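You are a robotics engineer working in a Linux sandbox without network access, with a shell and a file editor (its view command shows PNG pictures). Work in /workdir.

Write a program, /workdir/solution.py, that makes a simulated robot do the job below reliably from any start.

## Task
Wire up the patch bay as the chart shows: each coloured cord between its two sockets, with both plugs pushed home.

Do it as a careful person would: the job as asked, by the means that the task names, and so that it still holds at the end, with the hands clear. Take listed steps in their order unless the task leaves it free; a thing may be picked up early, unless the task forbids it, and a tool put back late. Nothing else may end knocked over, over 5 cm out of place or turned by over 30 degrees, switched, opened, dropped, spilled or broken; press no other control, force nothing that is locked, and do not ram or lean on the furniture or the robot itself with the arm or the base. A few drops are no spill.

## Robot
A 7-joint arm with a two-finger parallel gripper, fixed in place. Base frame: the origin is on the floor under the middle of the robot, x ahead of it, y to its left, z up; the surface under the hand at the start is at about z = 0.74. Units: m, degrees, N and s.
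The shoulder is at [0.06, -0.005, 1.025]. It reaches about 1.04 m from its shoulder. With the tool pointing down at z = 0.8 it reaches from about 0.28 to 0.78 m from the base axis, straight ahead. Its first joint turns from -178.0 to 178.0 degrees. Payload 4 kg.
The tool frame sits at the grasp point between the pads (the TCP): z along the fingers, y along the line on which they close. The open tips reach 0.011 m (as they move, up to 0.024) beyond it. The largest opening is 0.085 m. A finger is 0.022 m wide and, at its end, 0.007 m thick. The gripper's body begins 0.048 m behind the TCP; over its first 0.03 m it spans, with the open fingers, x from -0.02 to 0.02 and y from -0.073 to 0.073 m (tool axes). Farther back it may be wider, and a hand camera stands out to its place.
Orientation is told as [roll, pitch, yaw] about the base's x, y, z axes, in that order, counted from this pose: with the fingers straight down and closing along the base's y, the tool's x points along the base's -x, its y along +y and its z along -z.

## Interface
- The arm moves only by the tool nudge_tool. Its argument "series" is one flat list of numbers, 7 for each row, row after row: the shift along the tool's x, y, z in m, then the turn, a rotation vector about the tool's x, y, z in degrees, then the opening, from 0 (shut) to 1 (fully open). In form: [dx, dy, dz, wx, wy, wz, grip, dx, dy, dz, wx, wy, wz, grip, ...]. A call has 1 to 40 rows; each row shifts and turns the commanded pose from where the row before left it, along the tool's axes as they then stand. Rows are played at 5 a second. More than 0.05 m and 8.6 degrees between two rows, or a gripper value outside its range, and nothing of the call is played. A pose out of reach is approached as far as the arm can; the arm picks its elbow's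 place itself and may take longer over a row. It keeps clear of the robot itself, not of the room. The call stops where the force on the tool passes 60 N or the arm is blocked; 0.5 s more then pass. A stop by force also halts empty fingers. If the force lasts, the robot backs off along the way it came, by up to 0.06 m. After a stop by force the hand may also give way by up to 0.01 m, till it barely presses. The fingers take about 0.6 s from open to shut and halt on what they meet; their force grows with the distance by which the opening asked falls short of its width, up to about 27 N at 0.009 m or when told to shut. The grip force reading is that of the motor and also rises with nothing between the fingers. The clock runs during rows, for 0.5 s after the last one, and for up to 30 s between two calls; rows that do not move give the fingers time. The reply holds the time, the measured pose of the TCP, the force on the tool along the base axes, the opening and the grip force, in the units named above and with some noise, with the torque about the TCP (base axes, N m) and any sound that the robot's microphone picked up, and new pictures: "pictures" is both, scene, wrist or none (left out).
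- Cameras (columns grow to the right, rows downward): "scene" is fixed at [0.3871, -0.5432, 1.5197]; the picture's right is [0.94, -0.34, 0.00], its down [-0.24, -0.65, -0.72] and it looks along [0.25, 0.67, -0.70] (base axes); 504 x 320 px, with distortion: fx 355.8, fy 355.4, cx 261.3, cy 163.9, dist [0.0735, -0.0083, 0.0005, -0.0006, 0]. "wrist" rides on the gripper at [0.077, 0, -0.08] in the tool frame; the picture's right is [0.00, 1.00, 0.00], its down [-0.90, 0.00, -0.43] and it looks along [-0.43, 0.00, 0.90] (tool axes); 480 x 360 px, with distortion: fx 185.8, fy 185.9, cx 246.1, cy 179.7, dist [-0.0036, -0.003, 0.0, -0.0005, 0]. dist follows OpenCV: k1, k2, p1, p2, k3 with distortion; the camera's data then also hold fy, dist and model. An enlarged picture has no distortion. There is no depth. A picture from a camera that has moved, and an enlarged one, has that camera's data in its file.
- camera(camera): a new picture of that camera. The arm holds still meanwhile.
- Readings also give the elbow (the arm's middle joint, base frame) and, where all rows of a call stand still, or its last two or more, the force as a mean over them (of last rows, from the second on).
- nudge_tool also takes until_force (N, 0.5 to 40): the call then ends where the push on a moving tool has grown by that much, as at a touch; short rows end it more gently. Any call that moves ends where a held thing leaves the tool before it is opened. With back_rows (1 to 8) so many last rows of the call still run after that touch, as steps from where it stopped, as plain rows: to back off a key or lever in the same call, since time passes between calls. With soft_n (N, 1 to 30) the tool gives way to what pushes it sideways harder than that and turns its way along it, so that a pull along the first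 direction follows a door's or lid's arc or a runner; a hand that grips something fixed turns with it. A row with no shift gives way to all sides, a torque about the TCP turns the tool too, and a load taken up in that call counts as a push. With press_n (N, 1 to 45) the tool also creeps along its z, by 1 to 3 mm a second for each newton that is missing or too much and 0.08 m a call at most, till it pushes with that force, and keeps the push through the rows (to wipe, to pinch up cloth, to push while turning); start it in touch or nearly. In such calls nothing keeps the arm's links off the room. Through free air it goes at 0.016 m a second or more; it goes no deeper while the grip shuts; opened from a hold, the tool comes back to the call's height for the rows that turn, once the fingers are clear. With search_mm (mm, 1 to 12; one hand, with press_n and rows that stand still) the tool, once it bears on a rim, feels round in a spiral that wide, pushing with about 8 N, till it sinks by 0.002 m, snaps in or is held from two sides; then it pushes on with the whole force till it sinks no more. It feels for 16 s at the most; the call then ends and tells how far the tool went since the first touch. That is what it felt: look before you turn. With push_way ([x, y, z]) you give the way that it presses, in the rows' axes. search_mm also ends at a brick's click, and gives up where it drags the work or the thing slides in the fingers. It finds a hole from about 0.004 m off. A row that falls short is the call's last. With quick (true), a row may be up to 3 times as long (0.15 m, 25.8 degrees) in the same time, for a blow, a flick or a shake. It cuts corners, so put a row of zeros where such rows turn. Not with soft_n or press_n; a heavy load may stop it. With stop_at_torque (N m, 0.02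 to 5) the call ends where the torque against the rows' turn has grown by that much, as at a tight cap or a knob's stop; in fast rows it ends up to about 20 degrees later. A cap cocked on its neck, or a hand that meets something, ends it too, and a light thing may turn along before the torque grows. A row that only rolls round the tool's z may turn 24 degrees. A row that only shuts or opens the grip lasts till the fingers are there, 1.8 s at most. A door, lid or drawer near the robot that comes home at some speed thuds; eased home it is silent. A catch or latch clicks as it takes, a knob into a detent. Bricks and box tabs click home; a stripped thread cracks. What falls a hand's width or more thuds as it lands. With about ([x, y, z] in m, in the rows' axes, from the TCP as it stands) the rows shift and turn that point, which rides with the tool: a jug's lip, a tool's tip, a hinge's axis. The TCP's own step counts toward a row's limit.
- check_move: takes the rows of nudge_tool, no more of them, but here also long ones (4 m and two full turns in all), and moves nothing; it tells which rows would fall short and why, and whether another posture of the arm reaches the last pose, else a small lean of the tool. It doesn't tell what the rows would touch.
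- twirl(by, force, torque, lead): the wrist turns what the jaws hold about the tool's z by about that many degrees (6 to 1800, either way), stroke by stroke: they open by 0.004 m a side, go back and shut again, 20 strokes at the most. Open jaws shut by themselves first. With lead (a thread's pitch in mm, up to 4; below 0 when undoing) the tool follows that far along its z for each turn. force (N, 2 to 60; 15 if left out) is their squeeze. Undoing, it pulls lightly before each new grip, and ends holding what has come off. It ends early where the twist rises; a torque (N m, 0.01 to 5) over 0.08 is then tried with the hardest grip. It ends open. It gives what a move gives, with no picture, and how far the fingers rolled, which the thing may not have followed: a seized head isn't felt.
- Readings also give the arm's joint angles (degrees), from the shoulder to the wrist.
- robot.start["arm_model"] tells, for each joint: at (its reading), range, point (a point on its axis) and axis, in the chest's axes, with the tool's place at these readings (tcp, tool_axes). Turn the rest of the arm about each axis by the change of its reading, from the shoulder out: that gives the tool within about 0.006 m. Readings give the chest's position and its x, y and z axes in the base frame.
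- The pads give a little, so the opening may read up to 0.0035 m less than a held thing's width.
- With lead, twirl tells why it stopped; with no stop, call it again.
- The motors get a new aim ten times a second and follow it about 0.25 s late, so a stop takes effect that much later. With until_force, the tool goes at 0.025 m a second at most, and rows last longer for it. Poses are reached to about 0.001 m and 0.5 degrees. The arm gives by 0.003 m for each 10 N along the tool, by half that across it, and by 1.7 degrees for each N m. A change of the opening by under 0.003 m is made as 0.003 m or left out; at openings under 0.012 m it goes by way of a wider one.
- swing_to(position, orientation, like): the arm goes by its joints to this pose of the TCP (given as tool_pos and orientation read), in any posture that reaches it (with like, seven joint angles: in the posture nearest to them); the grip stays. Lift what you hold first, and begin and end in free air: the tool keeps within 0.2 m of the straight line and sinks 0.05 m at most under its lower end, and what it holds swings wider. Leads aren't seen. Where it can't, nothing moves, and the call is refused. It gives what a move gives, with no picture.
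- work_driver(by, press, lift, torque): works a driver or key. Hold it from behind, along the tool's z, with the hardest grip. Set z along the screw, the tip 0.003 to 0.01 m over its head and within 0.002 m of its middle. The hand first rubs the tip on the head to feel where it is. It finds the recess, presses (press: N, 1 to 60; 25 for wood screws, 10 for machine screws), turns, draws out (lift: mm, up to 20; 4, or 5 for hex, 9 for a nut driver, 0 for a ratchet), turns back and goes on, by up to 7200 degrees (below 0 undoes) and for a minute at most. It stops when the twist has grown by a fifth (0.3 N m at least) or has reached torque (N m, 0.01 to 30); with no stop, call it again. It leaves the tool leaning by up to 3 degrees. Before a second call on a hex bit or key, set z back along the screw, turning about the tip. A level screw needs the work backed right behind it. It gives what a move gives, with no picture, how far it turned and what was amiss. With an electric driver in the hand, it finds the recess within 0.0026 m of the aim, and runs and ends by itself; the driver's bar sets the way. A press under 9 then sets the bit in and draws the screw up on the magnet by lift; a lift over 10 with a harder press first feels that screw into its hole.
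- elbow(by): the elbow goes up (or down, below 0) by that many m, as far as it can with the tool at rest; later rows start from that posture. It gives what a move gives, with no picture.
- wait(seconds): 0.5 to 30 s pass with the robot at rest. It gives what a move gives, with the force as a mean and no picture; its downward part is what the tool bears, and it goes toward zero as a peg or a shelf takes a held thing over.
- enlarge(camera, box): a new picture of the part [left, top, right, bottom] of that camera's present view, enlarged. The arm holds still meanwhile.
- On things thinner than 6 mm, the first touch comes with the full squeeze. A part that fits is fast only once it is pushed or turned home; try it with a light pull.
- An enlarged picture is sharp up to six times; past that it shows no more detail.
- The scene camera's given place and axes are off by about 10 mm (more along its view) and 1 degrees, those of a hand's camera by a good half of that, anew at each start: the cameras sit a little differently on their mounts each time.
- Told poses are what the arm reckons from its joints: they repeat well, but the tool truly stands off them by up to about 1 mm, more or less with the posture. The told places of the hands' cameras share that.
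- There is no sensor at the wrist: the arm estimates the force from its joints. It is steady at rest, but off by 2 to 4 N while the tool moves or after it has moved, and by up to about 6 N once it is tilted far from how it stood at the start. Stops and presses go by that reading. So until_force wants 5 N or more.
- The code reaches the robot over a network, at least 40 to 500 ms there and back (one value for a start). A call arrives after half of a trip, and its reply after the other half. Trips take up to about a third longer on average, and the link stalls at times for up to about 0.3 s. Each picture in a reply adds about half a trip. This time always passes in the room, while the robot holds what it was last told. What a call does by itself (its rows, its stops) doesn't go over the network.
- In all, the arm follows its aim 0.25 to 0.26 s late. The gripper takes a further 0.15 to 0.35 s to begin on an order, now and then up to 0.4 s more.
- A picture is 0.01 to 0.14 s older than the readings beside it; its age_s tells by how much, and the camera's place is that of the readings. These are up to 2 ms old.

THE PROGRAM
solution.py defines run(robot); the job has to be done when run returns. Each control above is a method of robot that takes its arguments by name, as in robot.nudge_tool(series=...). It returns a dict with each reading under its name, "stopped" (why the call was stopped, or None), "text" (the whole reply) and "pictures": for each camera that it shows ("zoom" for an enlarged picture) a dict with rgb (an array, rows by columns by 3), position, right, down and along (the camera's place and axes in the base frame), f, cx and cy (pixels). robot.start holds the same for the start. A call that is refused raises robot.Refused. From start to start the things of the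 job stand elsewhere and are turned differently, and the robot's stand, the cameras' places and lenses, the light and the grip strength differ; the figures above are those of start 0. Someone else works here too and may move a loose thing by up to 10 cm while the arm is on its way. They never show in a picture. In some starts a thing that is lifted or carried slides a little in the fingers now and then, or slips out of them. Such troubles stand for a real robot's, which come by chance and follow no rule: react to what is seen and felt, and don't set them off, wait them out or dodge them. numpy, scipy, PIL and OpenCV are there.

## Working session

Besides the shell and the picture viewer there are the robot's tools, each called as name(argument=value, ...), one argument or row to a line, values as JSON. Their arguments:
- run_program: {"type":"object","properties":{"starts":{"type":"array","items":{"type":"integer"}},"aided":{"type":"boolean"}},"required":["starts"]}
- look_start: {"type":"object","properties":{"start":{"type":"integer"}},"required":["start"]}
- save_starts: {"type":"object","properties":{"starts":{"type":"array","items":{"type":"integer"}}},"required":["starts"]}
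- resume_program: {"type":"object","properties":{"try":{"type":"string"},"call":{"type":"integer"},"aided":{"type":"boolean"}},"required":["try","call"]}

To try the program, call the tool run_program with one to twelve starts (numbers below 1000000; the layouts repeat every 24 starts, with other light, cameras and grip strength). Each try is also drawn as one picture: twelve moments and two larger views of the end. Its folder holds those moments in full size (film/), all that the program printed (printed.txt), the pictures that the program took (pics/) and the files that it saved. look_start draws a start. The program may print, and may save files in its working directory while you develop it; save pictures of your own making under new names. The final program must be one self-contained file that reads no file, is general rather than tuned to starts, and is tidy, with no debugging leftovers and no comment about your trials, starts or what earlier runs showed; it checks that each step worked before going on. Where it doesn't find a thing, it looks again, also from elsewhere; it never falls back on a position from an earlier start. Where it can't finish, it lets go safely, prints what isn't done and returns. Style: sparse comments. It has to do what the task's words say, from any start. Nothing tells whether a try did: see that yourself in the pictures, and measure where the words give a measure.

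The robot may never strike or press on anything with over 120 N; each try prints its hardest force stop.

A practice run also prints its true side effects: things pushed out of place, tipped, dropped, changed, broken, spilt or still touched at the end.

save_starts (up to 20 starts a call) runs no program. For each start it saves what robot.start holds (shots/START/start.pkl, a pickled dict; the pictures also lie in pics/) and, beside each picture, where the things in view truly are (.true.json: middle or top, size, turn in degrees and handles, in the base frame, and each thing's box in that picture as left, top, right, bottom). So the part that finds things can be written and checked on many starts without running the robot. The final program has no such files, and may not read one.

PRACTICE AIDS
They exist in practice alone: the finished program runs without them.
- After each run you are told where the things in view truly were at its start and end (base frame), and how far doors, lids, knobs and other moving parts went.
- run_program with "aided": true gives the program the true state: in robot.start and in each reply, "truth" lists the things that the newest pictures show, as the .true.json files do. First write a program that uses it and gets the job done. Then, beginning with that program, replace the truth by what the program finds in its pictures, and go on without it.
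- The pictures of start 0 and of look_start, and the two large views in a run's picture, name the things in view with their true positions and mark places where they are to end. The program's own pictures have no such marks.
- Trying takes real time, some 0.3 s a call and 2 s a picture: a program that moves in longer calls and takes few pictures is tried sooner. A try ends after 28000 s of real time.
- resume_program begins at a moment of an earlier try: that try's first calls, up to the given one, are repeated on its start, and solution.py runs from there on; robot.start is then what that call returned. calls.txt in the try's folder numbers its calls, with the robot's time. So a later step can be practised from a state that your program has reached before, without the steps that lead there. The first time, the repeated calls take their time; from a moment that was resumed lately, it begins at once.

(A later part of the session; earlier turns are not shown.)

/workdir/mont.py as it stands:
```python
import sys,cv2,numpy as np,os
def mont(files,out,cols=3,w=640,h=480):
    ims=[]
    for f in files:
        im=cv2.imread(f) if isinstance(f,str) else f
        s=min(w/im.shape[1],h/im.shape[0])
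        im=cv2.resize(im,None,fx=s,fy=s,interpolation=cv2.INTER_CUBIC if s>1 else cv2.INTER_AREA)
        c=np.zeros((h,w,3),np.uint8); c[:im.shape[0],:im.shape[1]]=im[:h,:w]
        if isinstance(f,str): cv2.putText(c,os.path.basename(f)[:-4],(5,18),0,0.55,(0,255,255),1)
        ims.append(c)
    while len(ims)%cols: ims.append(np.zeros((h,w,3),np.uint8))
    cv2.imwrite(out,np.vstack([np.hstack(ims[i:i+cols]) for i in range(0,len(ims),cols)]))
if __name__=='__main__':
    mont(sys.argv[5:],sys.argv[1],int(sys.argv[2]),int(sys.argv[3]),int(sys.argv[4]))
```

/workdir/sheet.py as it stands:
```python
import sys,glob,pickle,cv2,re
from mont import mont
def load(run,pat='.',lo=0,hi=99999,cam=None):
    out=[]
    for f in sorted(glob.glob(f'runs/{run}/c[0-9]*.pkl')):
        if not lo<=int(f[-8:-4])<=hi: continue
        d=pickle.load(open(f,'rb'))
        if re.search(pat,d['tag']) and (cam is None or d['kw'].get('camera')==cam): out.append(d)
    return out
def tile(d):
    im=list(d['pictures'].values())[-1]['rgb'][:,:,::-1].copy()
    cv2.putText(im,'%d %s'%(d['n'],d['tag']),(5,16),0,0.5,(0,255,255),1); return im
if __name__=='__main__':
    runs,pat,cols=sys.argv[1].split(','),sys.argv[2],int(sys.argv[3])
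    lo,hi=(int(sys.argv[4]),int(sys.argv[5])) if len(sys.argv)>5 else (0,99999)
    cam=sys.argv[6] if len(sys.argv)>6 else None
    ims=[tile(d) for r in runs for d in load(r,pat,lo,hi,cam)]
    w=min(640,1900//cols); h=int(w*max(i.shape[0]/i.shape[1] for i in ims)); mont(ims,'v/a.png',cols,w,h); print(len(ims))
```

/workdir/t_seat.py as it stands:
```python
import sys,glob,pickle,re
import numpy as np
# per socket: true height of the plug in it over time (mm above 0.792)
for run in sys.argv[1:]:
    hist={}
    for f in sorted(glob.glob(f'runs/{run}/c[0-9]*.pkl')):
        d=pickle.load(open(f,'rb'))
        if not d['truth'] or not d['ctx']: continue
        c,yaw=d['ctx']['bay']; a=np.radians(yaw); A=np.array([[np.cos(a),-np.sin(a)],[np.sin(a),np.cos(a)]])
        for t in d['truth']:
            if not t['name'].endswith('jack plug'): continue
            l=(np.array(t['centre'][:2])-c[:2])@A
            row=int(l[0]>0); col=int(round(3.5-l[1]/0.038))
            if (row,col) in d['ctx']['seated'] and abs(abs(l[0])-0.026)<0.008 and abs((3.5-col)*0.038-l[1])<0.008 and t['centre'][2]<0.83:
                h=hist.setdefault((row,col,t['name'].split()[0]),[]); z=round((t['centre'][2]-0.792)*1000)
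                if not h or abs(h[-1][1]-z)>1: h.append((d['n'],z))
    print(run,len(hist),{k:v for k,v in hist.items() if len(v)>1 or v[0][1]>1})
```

```bash
cd /workdir; sed -n '/^PROUD (0, 3)/,$p' runs/023_start45/log.txt | grep -vE "^STATE" | cut -c1-170 | head -130; cat src/c2_held.py
```

```text
PROUD (0, 3)
  #843 nu t=1839 p=[552, 150, 1010] o=[0, 0, -44] F=[-1, 1, 2] w=0.0204 q=[15, 30, -3, 74, 2, 77, 118] real 2/5007 
  #844 nu t=1846 p=[552, 148, 865] o=[0, 0, -44] F=[-2, -2, 5] w=0.0208 q=[15, 38, -3, 88, 2, 54, 117] real 7/5014 
  #845 nu t=1847 p=[552, 146, 865] o=[0, 0, -44] F=[-2, -4, 4] w=0.0105 q=[15, 38, -2, 87, 2, 55, 117] real 6/5020 
  #846 nu t=1849 p=[554, 145, 860] o=[0, 0, -44] F=[-2, -2, 6] w=0.0097 q=[15, 38, -3, 88, 3, 54, 117] real 9/5029 stopped in row 4: TOUCH
SHOULDER touch [ 1.1 -5.  16.2] 0.0097 True
  #847 nu t=1851 p=[553, 145, 854] o=[1, -1, -44] F=[-3, -1, 26] w=0.0105 q=[14, 38, -3, 89, 3, 51, 117] real 11/5040 
  #848 nu t=1854 p=[553, 145, 854] o=[1, -1, -44] F=[-2, -1, 26] w=0.0105 q=[14, 38, -3, 89, 3, 51, 117] real 10/5050 
  #849 nu t=1856 p=[554, 145, 852] o=[1, -1, -44] F=[-3, -2, 36] w=0.0111 q=[14, 38, -3, 90, 3, 50, 117] real 11/5062 
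  #850 nu t=1859 p=[554, 145, 851] o=[2, -1, -44] F=[-4, -1, 47] w=0.0111 q=[14, 38, -4, 90, 3, 50, 117] real 11/5073 
  #851 nu t=1861 p=[554, 146, 855] o=[0, 0, -44] F=[1, -1, 4] w=0.0092 q=[14, 39, -4, 88, 3, 53, 117] real 10/5083 stopped in row 6: the held thing left the tool
SHOULDER pushed [ 1.2 -3.7 11.2] 0.0092 
  #852 enlarge picture shoulder
  #853 nu t=1863 p=[554, 146, 855] o=[0, 0, -44] F=[0, 0, 3] w=0.0212 q=[14, 39, -4, 88, 3, 53, 117] real 6/5090 
  #854 nu t=1864 p=[552, 150, 864] o=[0, 0, -44] F=[-1, 0, 2] w=0.0212 q=[15, 38, -4, 88, 3, 54, 117] real 4/5094 
  #855 nu t=1866 p=[552, 150, 840] o=[0, 0, -44] F=[-1, -1, 4] w=0.0216 q=[14, 40, -4, 89, 4, 51, 116] real 13/5107 stopped in row 7: TOUCH
  #856 nu t=1867 p=[554, 149, 834] o=[0, 0, -44] F=[-1, -1, 11] w=0.0216 q=[14, 41, -4, 89, 4, 51, 116] real 10/5117 
  #857 nu t=1869 p=[554, 150, 833] o=[0, 0, -44] F=[-1, 0, 10] w=0.0132 q=[14, 41, -4, 89, 3, 50, 116] real 8/5125 
  #858 nu t=1870 p=[554, 150, 833] o=[0, 0, -44] F=[0, 0, 8] w=0.0132 q=[14, 41, -4, 89, 3, 50, 116] real 5/5131 
  #859 nu t=1870 p=[554, 150, 833] o=[0, 0, -44] F=[1, 1, 5] w=0.0132 q=[14, 41, -4, 89, 3, 50, 116] real 5/5135 
  #860 nu t=1871 p=[554, 150, 833] o=[0, 0, -44] F=[4, 1, 1] w=0.0132 q=[14, 41, -4, 89, 3, 50, 116] real 5/5140 
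  #861 nu t=1872 p=[554, 149, 833] o=[0, 0, -44] F=[4, 2, -3] w=0.0132 q=[14, 41, -5, 89, 3, 50, 116] real 5/5145 
  #862 nu t=1873 p=[553, 150, 833] o=[0, 0, -44] F=[6, 2, -6] w=0.0132 q=[14, 41, -4, 89, 3, 50, 116] real 5/5150 
  #863 nu t=1874 p=[553, 150, 833] o=[0, 0, -44] F=[6, 3, -10] w=0.0132 q=[14, 41, -5, 89, 3, 50, 116] real 5/5155 
  #864 nu t=1875 p=[553, 149, 833] o=[0, 0, -44] F=[6, 2, -13] w=0.0132 q=[14, 41, -5, 89, 3, 51, 116] real 6/5161 
  #865 nu t=1876 p=[552, 149, 834] o=[0, 1, -44] F=[5, 2, -15] w=0.0132 q=[14, 41, -5, 89, 3, 51, 116] real 8/5168 
  #866 nu t=1877 p=[550, 149, 835] o=[0, 1, -44] F=[4, 1, -16] w=0.0132 q=[14, 41, -5, 89, 3, 51, 116] real 8/5176 
COMB eased 2.2 0.0132
  #867 nu t=1879 p=[550, 149, 837] o=[0, 1, -44] F=[-1, 0, 4] w=0.0212 q=[14, 41, -5, 89, 3, 51, 116] real 10/5187 
  #868 nu t=1880 p=[550, 149, 837] o=[0, 1, -44] F=[-1, -1, 4] w=0.0212 q=[14, 41, -5, 89, 3, 51, 116] real 4/5191 
  #869 nu t=1882 p=[571, 136, 841] o=[0, 0, -44] F=[-2, 0, 4] w=0.0212 q=[12, 41, -5, 86, 4, 52, 118] real 14/5205 stopped in row 9: TOUCH
  #870 nu t=1884 p=[569, 135, 837] o=[0, 0, -44] F=[-2, 0, 4] w=0.0212 q=[11, 42, -5, 86, 4, 52, 118] real 9/5214 stopped in row 4: TOUCH
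COMB down [ 16.5 -14.6  -6.8]
  #871 nu t=1885 p=[569, 134, 838] o=[0, 0, -44] F=[-2, 0, 3] w=0.0212 q=[11, 42, -5, 86, 4, 52, 118] real 5/5219 
  #872 nu t=1888 p=[541, 158, 838] o=[0, 0, -44] F=[-1, -4, 5] w=0.0212 q=[15, 40, -5, 91, 5, 50, 113] real 22/5241 stopped in row 9: TOUCH
  #873 nu t=1889 p=[539, 161, 839] o=[0, 0, -44] F=[2, -8, 5] w=0.0212 q=[15, 39, -5, 91, 5, 50, 113] real 9/5250 
COMB along [-14.1  11.6  -5.2]
  #874 enlarge picture comb
  #875 nu t=1890 p=[539, 161, 837] o=[0, 0, -44] F=[-1, -4, 4] w=0.0212 q=[15, 39, -6, 92, 5, 49, 113] real 9/5261 stopped in row 4: TOUCH
  #876 nu t=1892 p=[538, 161, 838] o=[0, 0, -45] F=[1, -4, 3] w=0.0212 q=[15, 39, -6, 91, 5, 49, 112] real 10/5271 stopped in row 4: TOUCH
COMB down [-14.3  11.1  -6.3]
  #877 nu t=1893 p=[538, 161, 839] o=[0, 0, -45] F=[1, -4, 2] w=0.0212 q=[15, 39, -6, 91, 5, 50, 112] real 5/5275 
  #878 nu t=1896 p=[568, 137, 839] o=[0, 0, -44] F=[-2, 2, 3] w=0.0212 q=[11, 42, -7, 86, 5, 53, 117] real 15/5291 
COMB along [ 15.2 -12.8  -4.5]
  #879 enlarge picture comb
  #880 nu t=1898 p=[553, 150, 839] o=[0, 0, -44] F=[0, -4, 2] w=0.0216 q=[13, 40, -6, 89, 5, 51, 115] real 10/5302 
  #881 nu t=1899 p=[553, 152, 864] o=[0, 0, -44] F=[-1, -1, 2] w=0.0212 q=[12, 38, -7, 87, 5, 54, 115] real 9/5310 
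  #882 enlarge picture combed
  #883 nu t=1901 p=[552, 152, 864] o=[0, 0, -44] F=[-1, -1, 2] w=0.0084 q=[12, 38, -7, 87, 5, 55, 115] real 4/5315 
  #884 nu t=1902 p=[553, 152, 862] o=[0, 0, -44] F=[-2, 0, 5] w=0.0084 q=[12, 39, -7, 87, 5, 54, 115] real 8/5323 stopped in row 4: TOUCH
SHOULDER touch [ 0.6  2.3 18.5] 0.0084 True
  #885 nu t=1905 p=[551, 149, 852] o=[0, 0, -44] F=[-3, -5, 24] w=0.0097 q=[12, 39, -7, 89, 6, 52, 114] real 12/5335 
  #886 nu t=1907 p=[550, 149, 851] o=[0, 0, -44] F=[-4, -6, 26] w=0.0101 q=[12, 39, -7, 89, 6, 52, 114] real 12/5347 
  #887 nu t=1910 p=[550, 149, 851] o=[1, -1, -44] F=[-5, -5, 37] w=0.0067 q=[12, 39, -7, 90, 6, 51, 114] real 10/5357 
  #888 nu t=1912 p=[550, 149, 851] o=[1, -1, -44] F=[-7, -6, 48] w=0.0071 q=[12, 39, -7, 90, 6, 50, 114] real 9/5366 
  #889 nu t=1914 p=[553, 151, 857] o=[0, 0, -44] F=[-2, 0, 6] w=0.0097 q=[12, 39, -8, 88, 6, 53, 114] real 7/5373 stopped in row 5: the held thing left the tool
SHOULDER pushed [ 0.2  1.4 13.3] 0.0097 
  #890 enlarge picture shoulder
  #891 nu t=1916 p=[553, 151, 858] o=[0, 0, -44] F=[-2, -1, 0] w=0.0208 q=[12, 39, -8, 88, 6, 54, 114] real 6/5381 
  #892 nu t=1918 p=[552, 149, 861] o=[0, 0, 16] F=[0, 1, 3] w=0.0208 q=[2, 41, -25, 87, 19, 56, 164] real 6/5386 
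  #893 nu t=1920 p=[554, 149, 831] o=[0, 0, 16] F=[1, -1, 9] w=0.0208 q=[3, 43, -23, 89, 20, 52, 163] real 9/5395 
  #894 nu t=1924 p=[553, 150, 831] o=[0, 0, 16] F=[-1, -1, 10] w=0.0141 q=[3, 43, -23, 89, 20, 52, 163] real 18/5413 
  #895 nu t=1924 p=[553, 150, 831] o=[0, 0, 16] F=[0, 0, 6] w=0.0141 q=[3, 43, -23, 89, 20, 52, 163] real 6/5419 
  #896 nu t=1925 p=[553, 150, 831] o=[0, 0, 16] F=[2, 1, 2] w=0.0141 q=[3, 43, -23, 89, 20, 52, 163] real 6/5425 
  #897 nu t=1926 p=[552, 150, 831] o=[0, 0, 16] F=[4, -6, 6] w=0.0141 q=[3, 43, -23, 89, 20, 52, 163] real 6/5431 
  #898 nu t=1927 p=[552, 150, 831] o=[0, 0, 16] F=[3, 1, -3] w=0.0141 q=[3, 43, -23, 89, 20, 52, 163] real 6/5437 
  #899 nu t=1928 p=[552, 150, 831] o=[0, 0, 16] F=[3, 1, -7] w=0.0141 q=[3, 43, -23, 89, 20, 52, 163] real 6/5443 
  #900 nu t=1929 p=[552, 149, 832] o=[0, 0, 16] F=[4, 2, -10] w=0.0141 q=[3, 43, -23, 89, 20, 52, 163] real 6/5449 
  #901 nu t=1930 p=[551, 149, 832] o=[0, 0, 16] F=[4, 2, -12] w=0.0137 q=[3, 43, -23, 89, 20, 52, 163] real 6/5455 
  #902 nu t=1931 p=[551, 149, 832] o=[0, 0, 16] F=[5, 2, -15] w=0.0137 q=[3, 43, -23, 89, 20, 52, 163] real 6/5461 
  #903 nu t=1932 p=[550, 149, 834] o=[0, 0, 16] F=[4, 1, -16] w=0.0137 q=[3, 43, -23, 89, 20, 52, 163] real 7/5468 
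COMB eased 2.7 0.0137
  #904 nu t=1934 p=[550, 149, 834] o=[0, 0, 16] F=[0, -1, 2] w=0.0212 q=[3, 43, -23, 89, 20, 52, 163] real 15/5482 
  #905 nu t=1935 p=[550, 149, 834] o=[0, 0, 16] F=[0, -1, 2] w=0.0212 q=[3, 43, -23, 89, 20, 52, 163] real 8/5490 
  #906 nu t=1938 p=[576, 157, 824] o=[0, 0, 16] F=[-1, 2, 4] w=0.0208 q=[4, 46, -23, 84, 21, 54, 163] real 19/5509 stopped in row 11: TOUCH
  #907 nu t=1940 p=[575, 156, 820] o=[0, -1, 16] F=[-2, 2, 5] w=0.0212 q=[4, 46, -23, 85, 21, 52, 163] real 11/5520 stopped in row 4: TOUCH
COMB down [ 22.2   6.2 -24.2]
  #908 nu t=1941 p=[574, 155, 821] o=[0, 0, 16] F=[0, 1, 4] w=0.0212 q=[3, 47, -23, 84, 21, 53, 163] real 6/5527 
  #909 nu t=1943 p=[548, 147, 822] o=[1, 0, 16] F=[3, 1, 3] w=0.0212 q=[2, 44, -24, 90, 21, 50, 163] real 16/5543 stopped in row 9: TOUCH
  #910 nu t=1945 p=[542, 148, 822] o=[0, 0, 16] F=[5, 2, 3] w=0.0212 q=[3, 43, -24, 92, 22, 50, 161] real 13/5556 stopped in row 4: TOUCH
COMB along [-10.5  -1.9 -22.1]
  #911 enlarge picture comb
  #912 nu t=1947 p=[541, 147, 822] o=[0, 0, 16] F=[3, 1, 1] w=0.0212 q=[2, 43, -24, 92, 22, 50, 162] real 12/5569 stopped in row 4: TOUCH
  #913 nu t=1948 p=[539, 147, 822] o=[0, 0, 16] F=[3, 3, 3] w=0.0212 q=[2, 43, -24, 92, 22, 49, 162] real 10/5580 stopped in row 3: TOUCH
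COMB down [-13.6  -2.8 -21.3]
  #914 nu t=1949 p=[540, 147, 823] o=[0, 0, 16] F=[4, 2, 1] w=0.0212 q=[2, 43, -24, 92, 22, 50, 161] real 6/5585 
  #915 nu t=1951 p=[573, 155, 824] o=[0, 0, 15] F=[-2, 1, 4] w=0.0212 q=[3, 46, -24, 84, 22, 54, 162] real 18/5604 
COMB along [ 20.    5.7 -20.1]
  #916 enlarge picture comb
  #917 nu t=1953 p=[553, 149, 824] o=[0, 0, 15] F=[1, 1, 3] w=0.0212 q=[2, 44, -24, 89, 22, 51, 161] real 15/5621 
  #918 nu t=1956 p=[553, 150, 863] o=[0, 0, 15] F=[-1, 0, 1] w=0.0212 q=[2, 41, -26, 87, 20, 57, 162] real 18/5639 
  #919 enlarge picture combed
  #920 nu t=1957 p=[552, 149, 863] o=[0, 0, 15] F=[-1, 0, 1] w=0.0084 q=[2, 41, -26, 87, 20, 57, 162] real 2/5641 
  #921 nu t=1958 p=[553, 149, 859] o=[0, 0, 15] F=[0, 0, 4] w=0.0084 q=[1, 42, -26, 87, 21, 56, 162] real 6/5647 stopped in row 4: TOUCH
SHOULDER touch [ 0.2 -0.5 15.2] 0.0084 True
  #922 nu t=1961 p=[552, 148, 851] o=[0, -1, 15] F=[-2, -2, 26] w=0.0092 q=[2, 42, -26, 89, 22, 54, 161] real 16/5663 
  #923 nu t=1963 p=[552, 148, 851] o=[0, -1, 15] F=[-2, -2, 26] w=0.0092 q=[2, 42, -26, 89, 22, 54, 161] real 14/5677 
  #924 nu t=1966 p=[552, 148, 850] o=[0, -1, 15] F=[-2, -2, 36] w=0.0097 q=[1, 42, -26, 89, 22, 53, 161] real 16/5693 
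  #925 nu t=1969 p=[552, 148, 844] o=[-1, -1, 15] F=[1, -2, 42] w=0.0141 q=[2, 42, -25, 90, 22, 52, 160] real 22/5715 
  #926 nu t=1970 p=[552, 149, 852] o=[-1, -1, 15] F=[-3, -1, 12] w=0.0092 q=[2, 42, -26, 88, 22, 54, 160] real 10/5725 stopped in row 3: the held thing left the tool
SHOULDER pushed [-0.6 -0.4  8.7] 0.0092 
  #927 enlarge picture shoulder
  #928 nu t=1973 p=[552, 149, 856] o=[-1, -1, 15] F=[-1, 1, 2] w=0.0208 q=[1, 41, -26, 88, 22, 55, 161] real 14/5741 
  #929 nu t=1976 p=[553, 150, 859] o=[0, 0, -74] F=[0, -1, 2] w=0.0208 q=[15, 39, -3, 87, 3, 54, 87] real 17/5758 
  #930 nu t=1978 p=[552, 150, 824] o=[0, 0, -74] F=[-1, 0, 3] w=0.0208 q=[15, 42, -3, 90, 3, 49, 87] real 10/5768 
  #931 nu t=1980 p=[550, 150, 824] o=[-1, 0, -74] F=[-6, -1, 4] w=0.0137 q=[15, 42, -4, 89, 3, 50, 87] real 8/5776 
  #932 nu t=1980 p=[550, 149, 824] o=[-1, 0, -74] F=[-5, 0, 1] w=0.0137 q=[15, 42, -4, 89, 3, 50, 87] real 5/5781 
  #933 nu t=1981 p=[550, 149, 824] o=[-1, 0, -74] F=[-4, 0, -3] w=0.0137 q=[15, 42, -4, 89, 3, 50, 87] real 4/5785 
  #934 nu t=1982 p=[550, 149, 824] o=[-1, 0, -74] F=[-4, 0, -8] w=0.0137 q=[15, 42, -4, 89, 3, 50, 87] real 4/5788 
  #935 nu t=1983 p=[550, 149, 824] o=[-1, 0, -74] F=[-4, 0, -11] w=0.0137 q=[15, 42, -4, 89, 3, 50, 87] real 5/5793 
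  #936 nu t=1984 p=[550, 149, 826] o=[-1, 0, -74] F=[-4, 1, -14] w=0.0137 q=[14, 41, -4, 89, 3, 50, 87] real 6/5799 
  #937 nu t=1985 p=[550, 149, 827] o=[-1, 0, -74] F=[-5, 1, -16] w=0.0137 q=[14, 41, -4, 89, 3, 50, 87] real 5/5804 
COMB eased 3.0 0.0137
  #938 nu t=1987 p=[551, 150, 828] o=[-1, 0, -74] F=[0, 0, 2] w=0.0212 q=[14, 41, -4, 89, 3, 50, 87] real 13/5817 
  #939 nu t=1988 p=[551, 149, 828] o=[-1, 0, -74] F=[0, 0, 2] w=0.0212 q=[14, 41, -4, 89, 3, 50, 87] real 5/5822 
  #940 nu t=1990 p=[556, 140, 837] o=[1, 0, -74] F=[-1, 1, 2] w=0.0212 q=[13, 40, -4, 90, 3, 50, 88] real 11/5833 stopped in row 5: TOUCH
  #941 nu t=1991 p=[556, 140, 829] o=[0, 0, -74] F=[-2, 2, 5] w=0.0212 q=[13, 41, -4, 89, 3, 50, 88] real 12/5844 stopped in row 4: TOUCH
COMB down [  3.1  -9.9 -14.5]
  #942 nu t=1992 p=[556, 139, 830] o=[0, 0, -74] F=[-2, 2, 4] w=0.0212 q=[13, 41, -4, 89, 3, 50, 88] real 6/5851 
  #943 nu t=1994 p=[547, 166, 829] o=[0, 0, -74] F=[0, -5, 2] w=0.0212 q=[16, 41, -4, 89, 4, 50, 84] real 16/5867 
COMB along [ -5.4  16.8 -14.7]
  #944 enlarge picture comb
  #945 nu t=1996 p=[549, 166, 823] o=[0, 0, -74] F=[-1, -2, 3] w=0.0212 q=[16, 42, -4, 90, 4, 48, 84] real 13/5882 stopped in row 5: TOUCH
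  #946 nu t=1998 p=[549, 166, 822] o=[1, 0, -74] F=[0, -2, 3] w=0.0212 q=[16, 42, -4, 90, 4, 48, 84] real 9/5891 stopped in row 3: TOUCH
COMB down [ -3.7  16.1 -22.1]
  #947 nu t=1999 p=[549, 166, 822] o=[0, 0, -74] F=[0, -3, 2] w=0.0212 q=[16, 42, -4, 90, 4, 48, 84] real 6/5897 
  #948 nu t=2001 p=[556, 141, 823] o=[0, 0, -74] F=[-2, 3, 3] w=0.0212 q=[13, 42, -5, 90, 4, 49, 87] real 16/5913 stopped in row 8: TOUCH
  #949 nu t=2002 p=[556, 140, 824] o=[0, 0, -74] F=[-2, 4, 4] w=0.0212 q=[12, 42, -5, 90, 4, 49, 87] real 11/5925 stopped in row 3: TOUCH
COMB along [  3.1  -9.9 -19.7]
  #950 enlarge picture comb


# A plug's edges (mm): bows round it, from the tip and the black ring backwards, and stretches of its sides.
BOWS = [arc(along, radius, np.linspace(-55, 55, 8)) for along, radius in
        ((48.7, 1.3), (41.6, 3.0), (40.1, 3.0), (18.8, 6.6), (13.55, 6.35), (-13.1, 6.35), (-24.1, 3.3))]
SIDES = [np.linspace([a, side * r, 0], [b, side * s, 0], 8) for side in (1, -1) for a, r, b, s in
         ((46.5, 3, 36, 3), (35, 3, 26, 3), (18.5, 6.6, 14.5, 6.6), (12, 6.33, 0, 6.33), (0, 6.33, -12, 6.33),
          (-15, 4.37, -24, 3.3))]
EDGES, ACROSS = np.concatenate([BOWS, SIDES]) / 1000, np.repeat([EX, EY], [len(BOWS), len(SIDES)], 0)[:, None]


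def edge_match(view, image, centres, axes, step):
    across = unit(np.cross(axes, centres - view.origin))
    frames = np.stack([axes, across, np.cross(axes, across)], -2)[:, None]
    sides = [view.project(centres[:, None, None] + (EDGES + side * step * ACROSS) @ frames) for side in (1, -1)]
    a, b = [cv2.remap(image, np.float32(uv.reshape(len(uv), -1, 2)), None, cv2.INTER_LINEAR, borderMode=cv2.BORDER_REPLICATE)
            for uv in sides]
    jumps = (a - b).reshape(len(centres), *EDGES.shape)
    strength = np.median(np.linalg.norm(jumps, axis=-1), -1)
    strength[:, 1:3] = np.maximum(jumps[:, 1:3].mean((-1, -2)) * [1.7, -1.7], 0)
    return strength / (strength + 0.3)


def fit_held(view, guess, closing):
    """Fit a plug between the pads to the edges in a picture; it may have slid or turned in their plane."""
    rise = np.cross(closing, guess.axis)
    basis = np.array([guess.axis, rise, closing])
    light = np.sqrt(view.rgb.astype(np.float32) / 32)
    steps = 0.0006, 0.00025
    images = [cv2.GaussianBlur(light, (0, 0), 0.7 * step * view.f[0] / view.depth(guess.centre)) for step in steps]

    def pose(x):
        return guess.centre + x[:, :3] @ basis, unit(guess.axis + x[:, 3:] @ basis[1:])

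    def score(step, image, around, x):
        x = x + around
        doubt = np.log1p(np.square(x / [0.003, 0.0015, 0.001, 0.045, 0.02])).sum(-1)
        return edge_match(view, image, *pose(x), step).mean(-1) - 0.008 * doubt

    coarse, fine = [partial(score, *level) for level in zip(steps, images)]
    grid = np.array([[a, b, y, t, 0] for a in np.arange(-0.016, 0.0161, 0.001) for b in np.arange(-0.008, 0.0081, 0.002)
                     for y in (-0.0007, 0, 0.0007) for t in np.arange(-0.4, 0.41, 0.08)])
    found = []
    for x in grid[np.argsort(-coarse(0, grid))[:40:5]]:
        x = x + climb(partial(coarse, x), [0.0012, 0.0015, 0.0005, 0.05, 0.012], 6, 120)
        x = x + climb(partial(fine, x), [0.0006, 0.0008, 0.0002, 0.025, 0.006], 7, 120)
        found.append((fine(x, np.zeros((1, 5)))[0], x))
    centres, axes = pose(max(found, key=lambda item: item[0])[1][None])
    edges = edge_match(view, images[1], centres, axes, steps[1])[0]
    return Plug(centres[0], axes[0], float(min(edges.mean(), *edges[1:3])))
```

```bash
cd /workdir; python3 t_seat.py $(ls runs | grep ^023); python3 sheet.py 023_start45 "shoulder|final|comb" 5 815 1100; grep -n -B3 -A3 HOOKED runs/023_start45/log.txt | cut -c1-160 | head -60
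```

```text
023_start24 10 {(0, 3, 'white'): [(410, 0), (429, 2), (443, 0)]}
023_start28 10 {(0, 1, 'orange'): [(507, 2), (522, 6), (536, 0)]}
023_start33 10 {(0, 3, 'white'): [(399, 4), (415, 7), (428, 0)], (0, 1, 'orange'): [(508, 2), (523, 6), (537, 0)]}
023_start34 10 {}
023_start38 10 {(0, 4, 'green'): [(216, 2)]}
023_start40 10 {(0, 1, 'orange'): [(446, 3), (461, 6), (474, 0)]}
023_start41 11 {(0, 1, 'orange'): [(591, 3), (607, 6), (625, 4), (641, 9), (658, 2), (674, 6), (690, 3), (705, 7), (720, 2), (724, 4)]}
023_start42 10 {}
023_start43 10 {}
023_start44 10 {}
023_start45 10 {(0, 3, 'white'): [(396, 0), (413, 3), (426, 0), (874, 2), (890, 0), (911, 2), (927, 0), (944, 3), (961, 0), (981, 4), (997, 0)], (1, 4, 'white'): [(466, 3), (491, 0)], (0, 1, 'orange'): [(544, 0), (558, 2), (571, 0)]}
023_start46 10 {}
38
474-  #324 nu t=738 p=[608, 176, 850] o=[-1, -32, -97] F=[0, -2, -6] w=0.0208 q=[31, 62, 3, 48, 22, 91, 49] real 6/1682 stopped in row 1: TOUCH
475-  #325 nu t=740 p=[607, 174, 853] o=[-1, -32, -97] F=[0, -3, -7] w=0.0208 q=[31, 62, 3, 49, 22, 91, 49] real 7/1688 stopped in row 1: TOUCH
476-  #326 nu t=741 p=[606, 174, 854] o=[-2, -32, -97] F=[1, -2, -9] w=0.0208 q=[31, 62, 2, 49, 22, 91, 49] real 7/1695 stopped in row 1: TOUCH
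477:HOOKED 0
478-  #327 enlarge picture scene hooked
479-  #328 nu t=743 p=[601, 176, 844] o=[-3, -32, -97] F=[5, 0, 1] w=0.0216 q=[31, 62, 2, 49, 22, 90, 49] real 10/1707 stopped in row 2: TOUCH
480-  #329 nu t=745 p=[600, 176, 852] o=[-3, -32, -96] F=[2, -2, -4] w=0.0212 q=[31, 62, 2, 48, 22, 92, 50] real 8/1715 stopped in row 1: TOUCH
481-  #330 nu t=746 p=[600, 175, 854] o=[-3, -32, -96] F=[3, -2, -4] w=0.0212 q=[31, 61, 2, 49, 22, 92, 49] real 6/1722 stopped in row 1: TOUCH
482:HOOKED 1
483-  #331 enlarge picture scene hooked
484-  #332 nu t=749 p=[619, 174, 840] o=[1, -32, -98] F=[0, 0, 2] w=0.0212 q=[31, 63, 3, 49, 23, 88, 48] real 13/1737 stopped in row 2: TOUCH
485-  #333 nu t=750 p=[620, 173, 841] o=[2, -32, -99] F=[-1, -2, 2] w=0.0212 q=[31, 63, 3, 48, 23, 88, 48] real 6/1743 stopped in row 1: TOUCH
486-  #334 nu t=752 p=[618, 173, 850] o=[1, -32, -99] F=[-1, -2, -3] w=0.0208 q=[31, 62, 3, 48, 23, 89, 48] real 9/1752 stopped in row 1: TOUCH
487-  #335 nu t=753 p=[616, 172, 852] o=[0, -32, -98] F=[-1, -2, -4] w=0.0208 q=[31, 62, 3, 48, 23, 90, 49] real 7/1760 stopped in row 1: TOUCH
488:HOOKED 2
489-  #336 enlarge picture scene hooked
490-  #337 nu t=758 p=[600, 115, 841] o=[-1, -32, -97] F=[3, 3, 0] w=0.0212 q=[27, 57, 3, 61, 24, 82, 50] real 27/1788 stopped in row 3: TOUCH
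491-  #338 nu t=760 p=[599, 111, 841] o=[-1, -32, -97] F=[4, 3, -1] w=0.0208 q=[27, 56, 2, 63, 24, 80, 49] real 9/1797 stopped in row 1: TOUCH
492-  #339 nu t=762 p=[599, 116, 856] o=[-1, -32, -97] F=[5, 2, -2] w=0.0208 q=[27, 56, 2, 61, 24, 83, 50] real 12/1809 stopped in row 1: TOUCH
493-  #340 nu t=763 p=[599, 118, 862] o=[-1, -31, -96] F=[3, 2, -2] w=0.0212 q=[27, 55, 2, 61, 24, 84, 51] real 9/1818 stopped in row 1: TOUCH
494:HOOKED 3
495-  #341 enlarge picture scene hooked
496-  #342 nu t=768 p=[595, 169, 841] o=[-4, -33, -96] F=[1, -2, 2] w=0.0212 q=[31, 62, 2, 50, 23, 91, 49] real 24/1844 stopped in row 3: TOUCH
497-  #343 nu t=774 p=[464, 102, 838] o=[-37, -44, -75] F=[4, -1, -2] w=0.0212 q=[31, 64, 1, 64, 22, 102, 54] real 38/1882 
```

View /workdir/v/a.png

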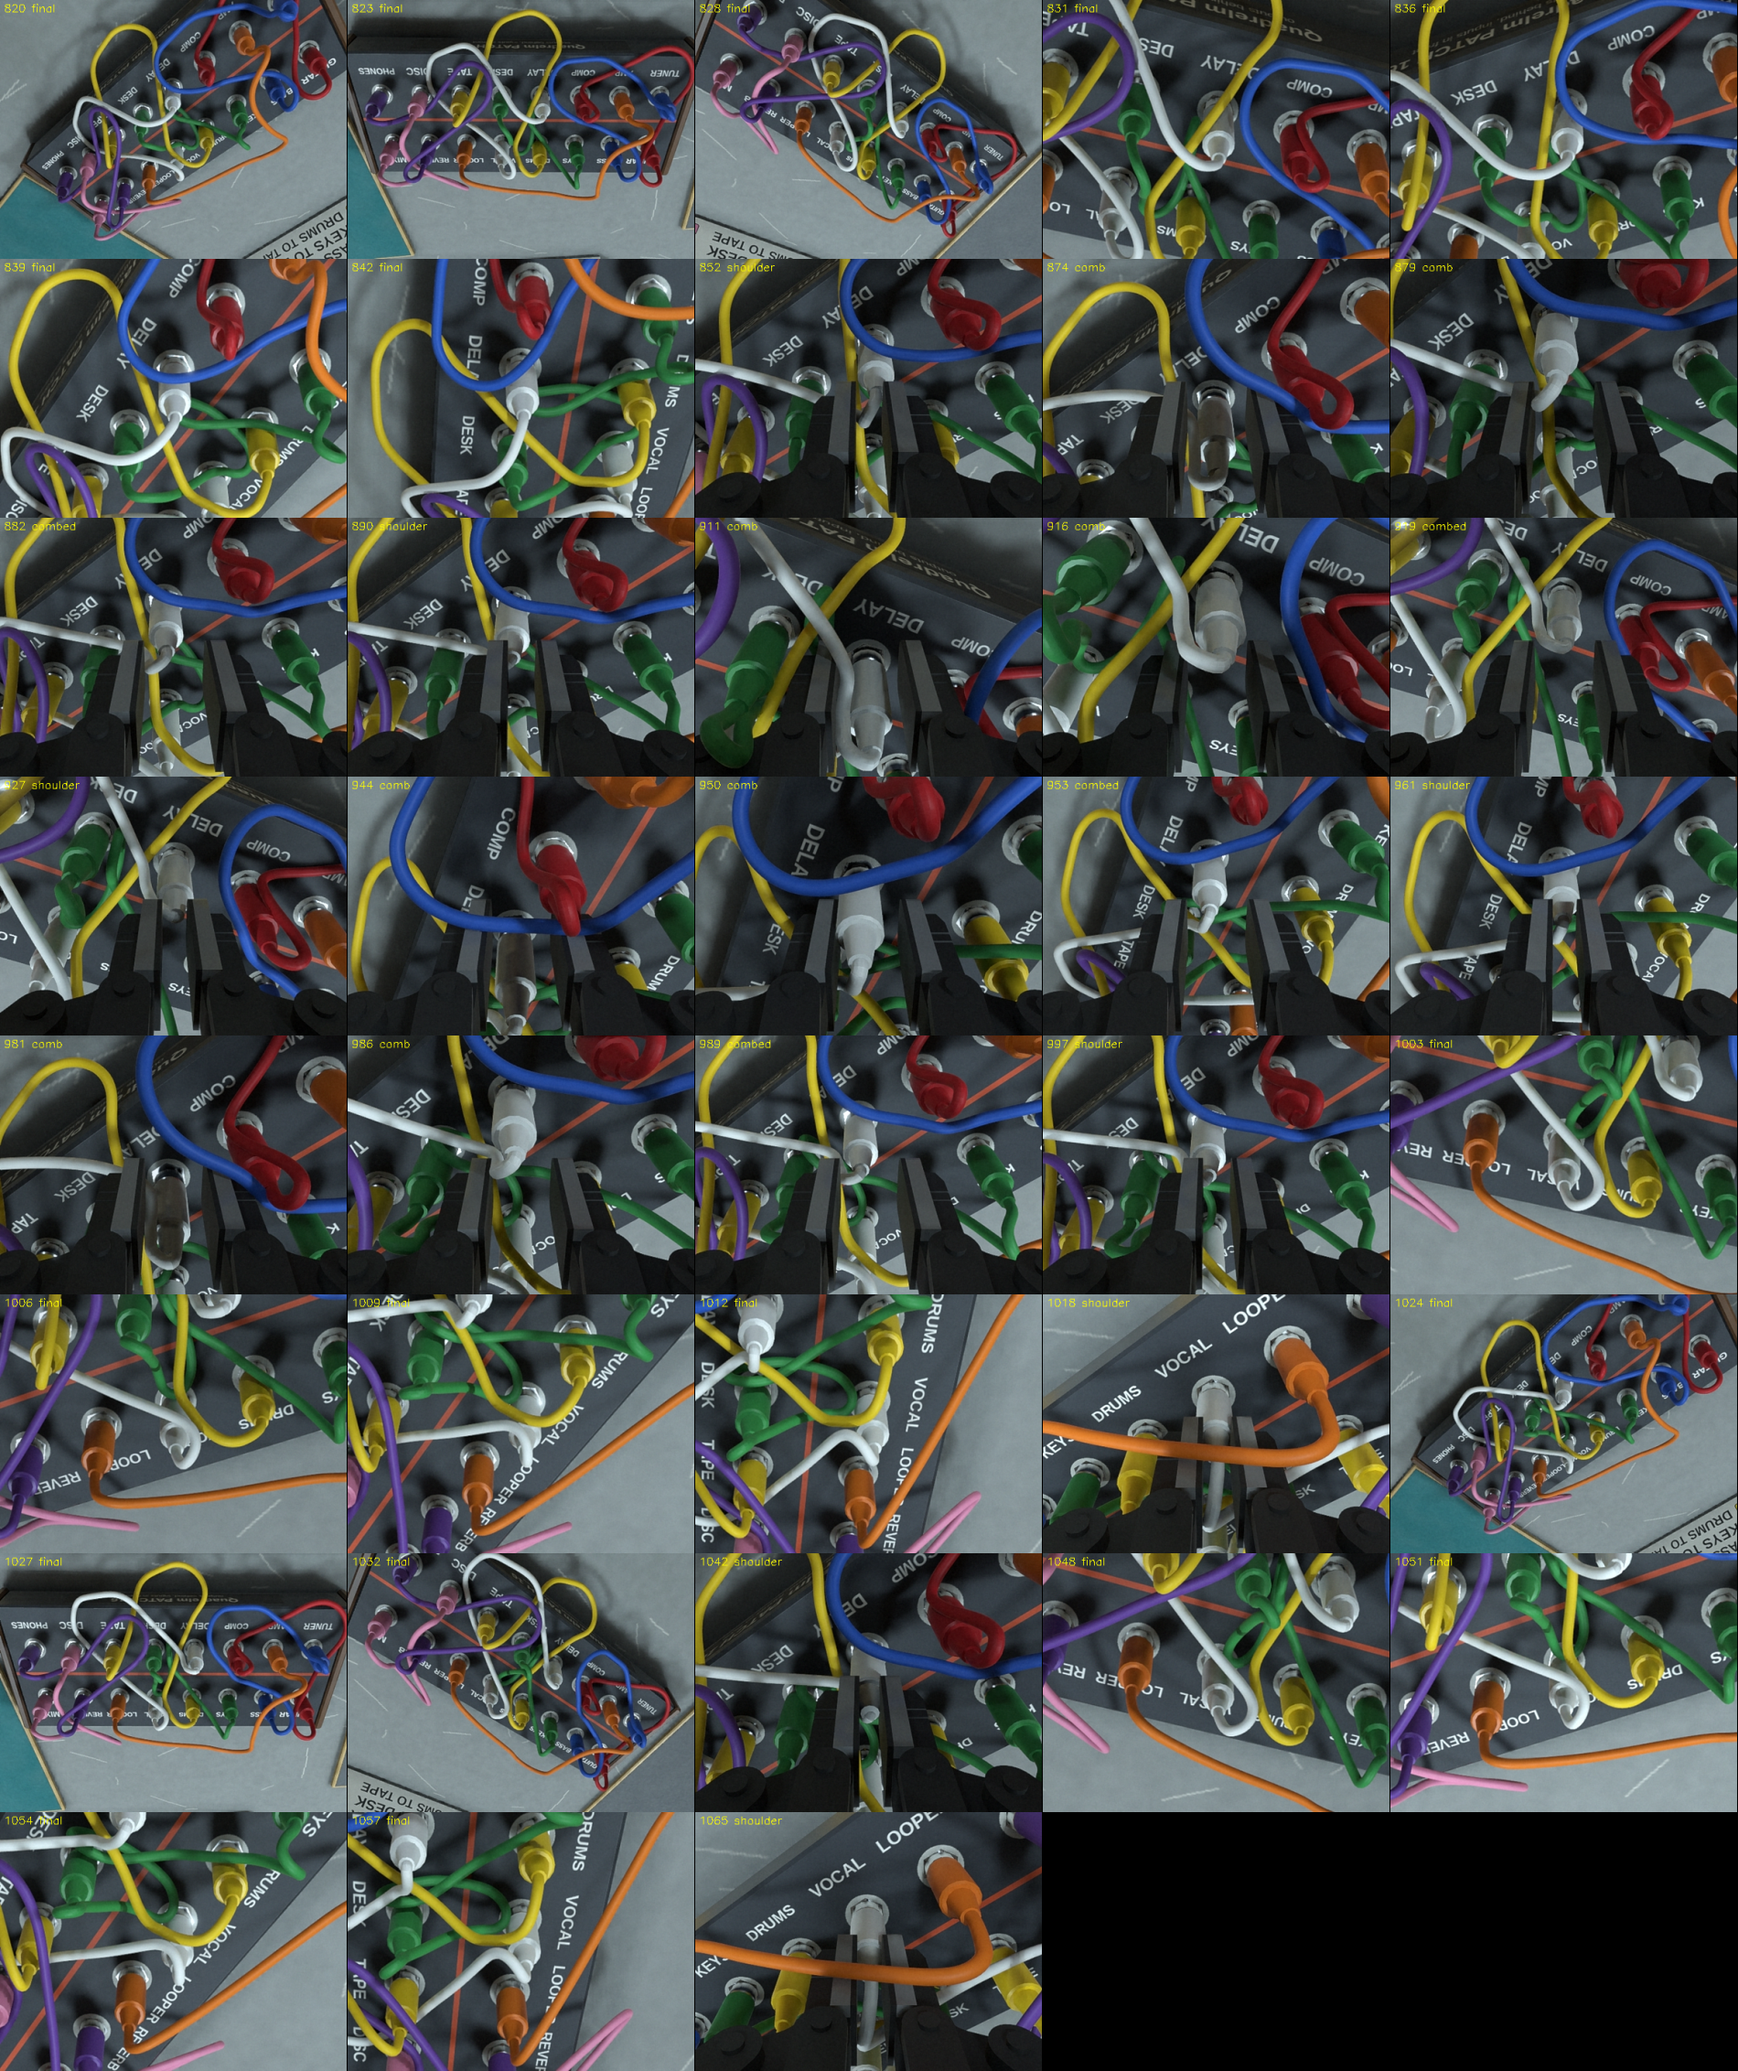

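```bash
cd /workdir; for r in $(ls runs | grep ^023); do echo == $r; grep -B1 "^BAY MOVED" runs/$r/log.txt | grep ^bay | tr '\n' ';'; echo; grep "^TROUBLE\|^MISSED\|^STIR\|^SLID" runs/$r/log.txt | cut -c1-70| sort | uniq -c; grep -c "^  #" runs/$r/log.txt; grep "^  #.* nu " runs/$r/log.txt | tail -1 | grep -o "t=[0-9]*\|real [0-9/]*" | tr '\n' ' '; done
```

```text
== 023_start24
bay 0.65 [-2. -0.] 1.0;
715
t=1535 real 1/3863 == 023_start28
bay 0.46 [-2.  1.] 1.0;
      1 MISSED
      1 TROUBLE the plug slipped out of the fingers
756
t=1673 real 3/4159 == 023_start33
bay 0.43 [-3.  -0.1] 1.0;bay 0.39 [2. 1.] -1.0;
773
t=1834 real 1/4588 == 023_start34

      2 TROUBLE the plug slipped out of the fingers
686
t=1625 real 1/3634 == 023_start38

614
t=1426 real 1/3331 == 023_start40

680
t=1501 real 2/3897 == 023_start41
bay 0.63 [-36.6  -1.9] 14.0;
      1 SLID OFF [-0.011 -0.007  0.   ]
      1 SLID OFF [-0.013  0.003 -0.   ]
      1 SLID OFF [-0.013 -0.     0.   ]
      1 TROUBLE the arm cannot go on from this grasp
      5 TROUBLE the fingers met something beside the plug
      1 TROUBLE the way was blocked
1023
t=2062 real 1/5184 == 023_start42

      3 TROUBLE the fingers closed to 0.0032 m
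      2 TROUBLE the plug slipped out of the fingers
737
t=1592 real 1/3407 == 023_start43

687
t=1557 real 1/3466 == 023_start44

720
t=1469 real 1/3728 == 023_start45
bay 0.48 [-2.  0.] -0.5;bay 0.53 [-2.9 -2.1] 1.5;
1069
t=2233 real 2/6557 == 023_start46
bay 0.44 [1. 2.] -0.5;bay 0.51 [-1. -2.] 1.0;
      1 SLID OFF [-0.01  -0.008 -0.   ]
      1 TROUBLE the plug slipped out of the fingers
703
t=1608 real 2/3533 
```

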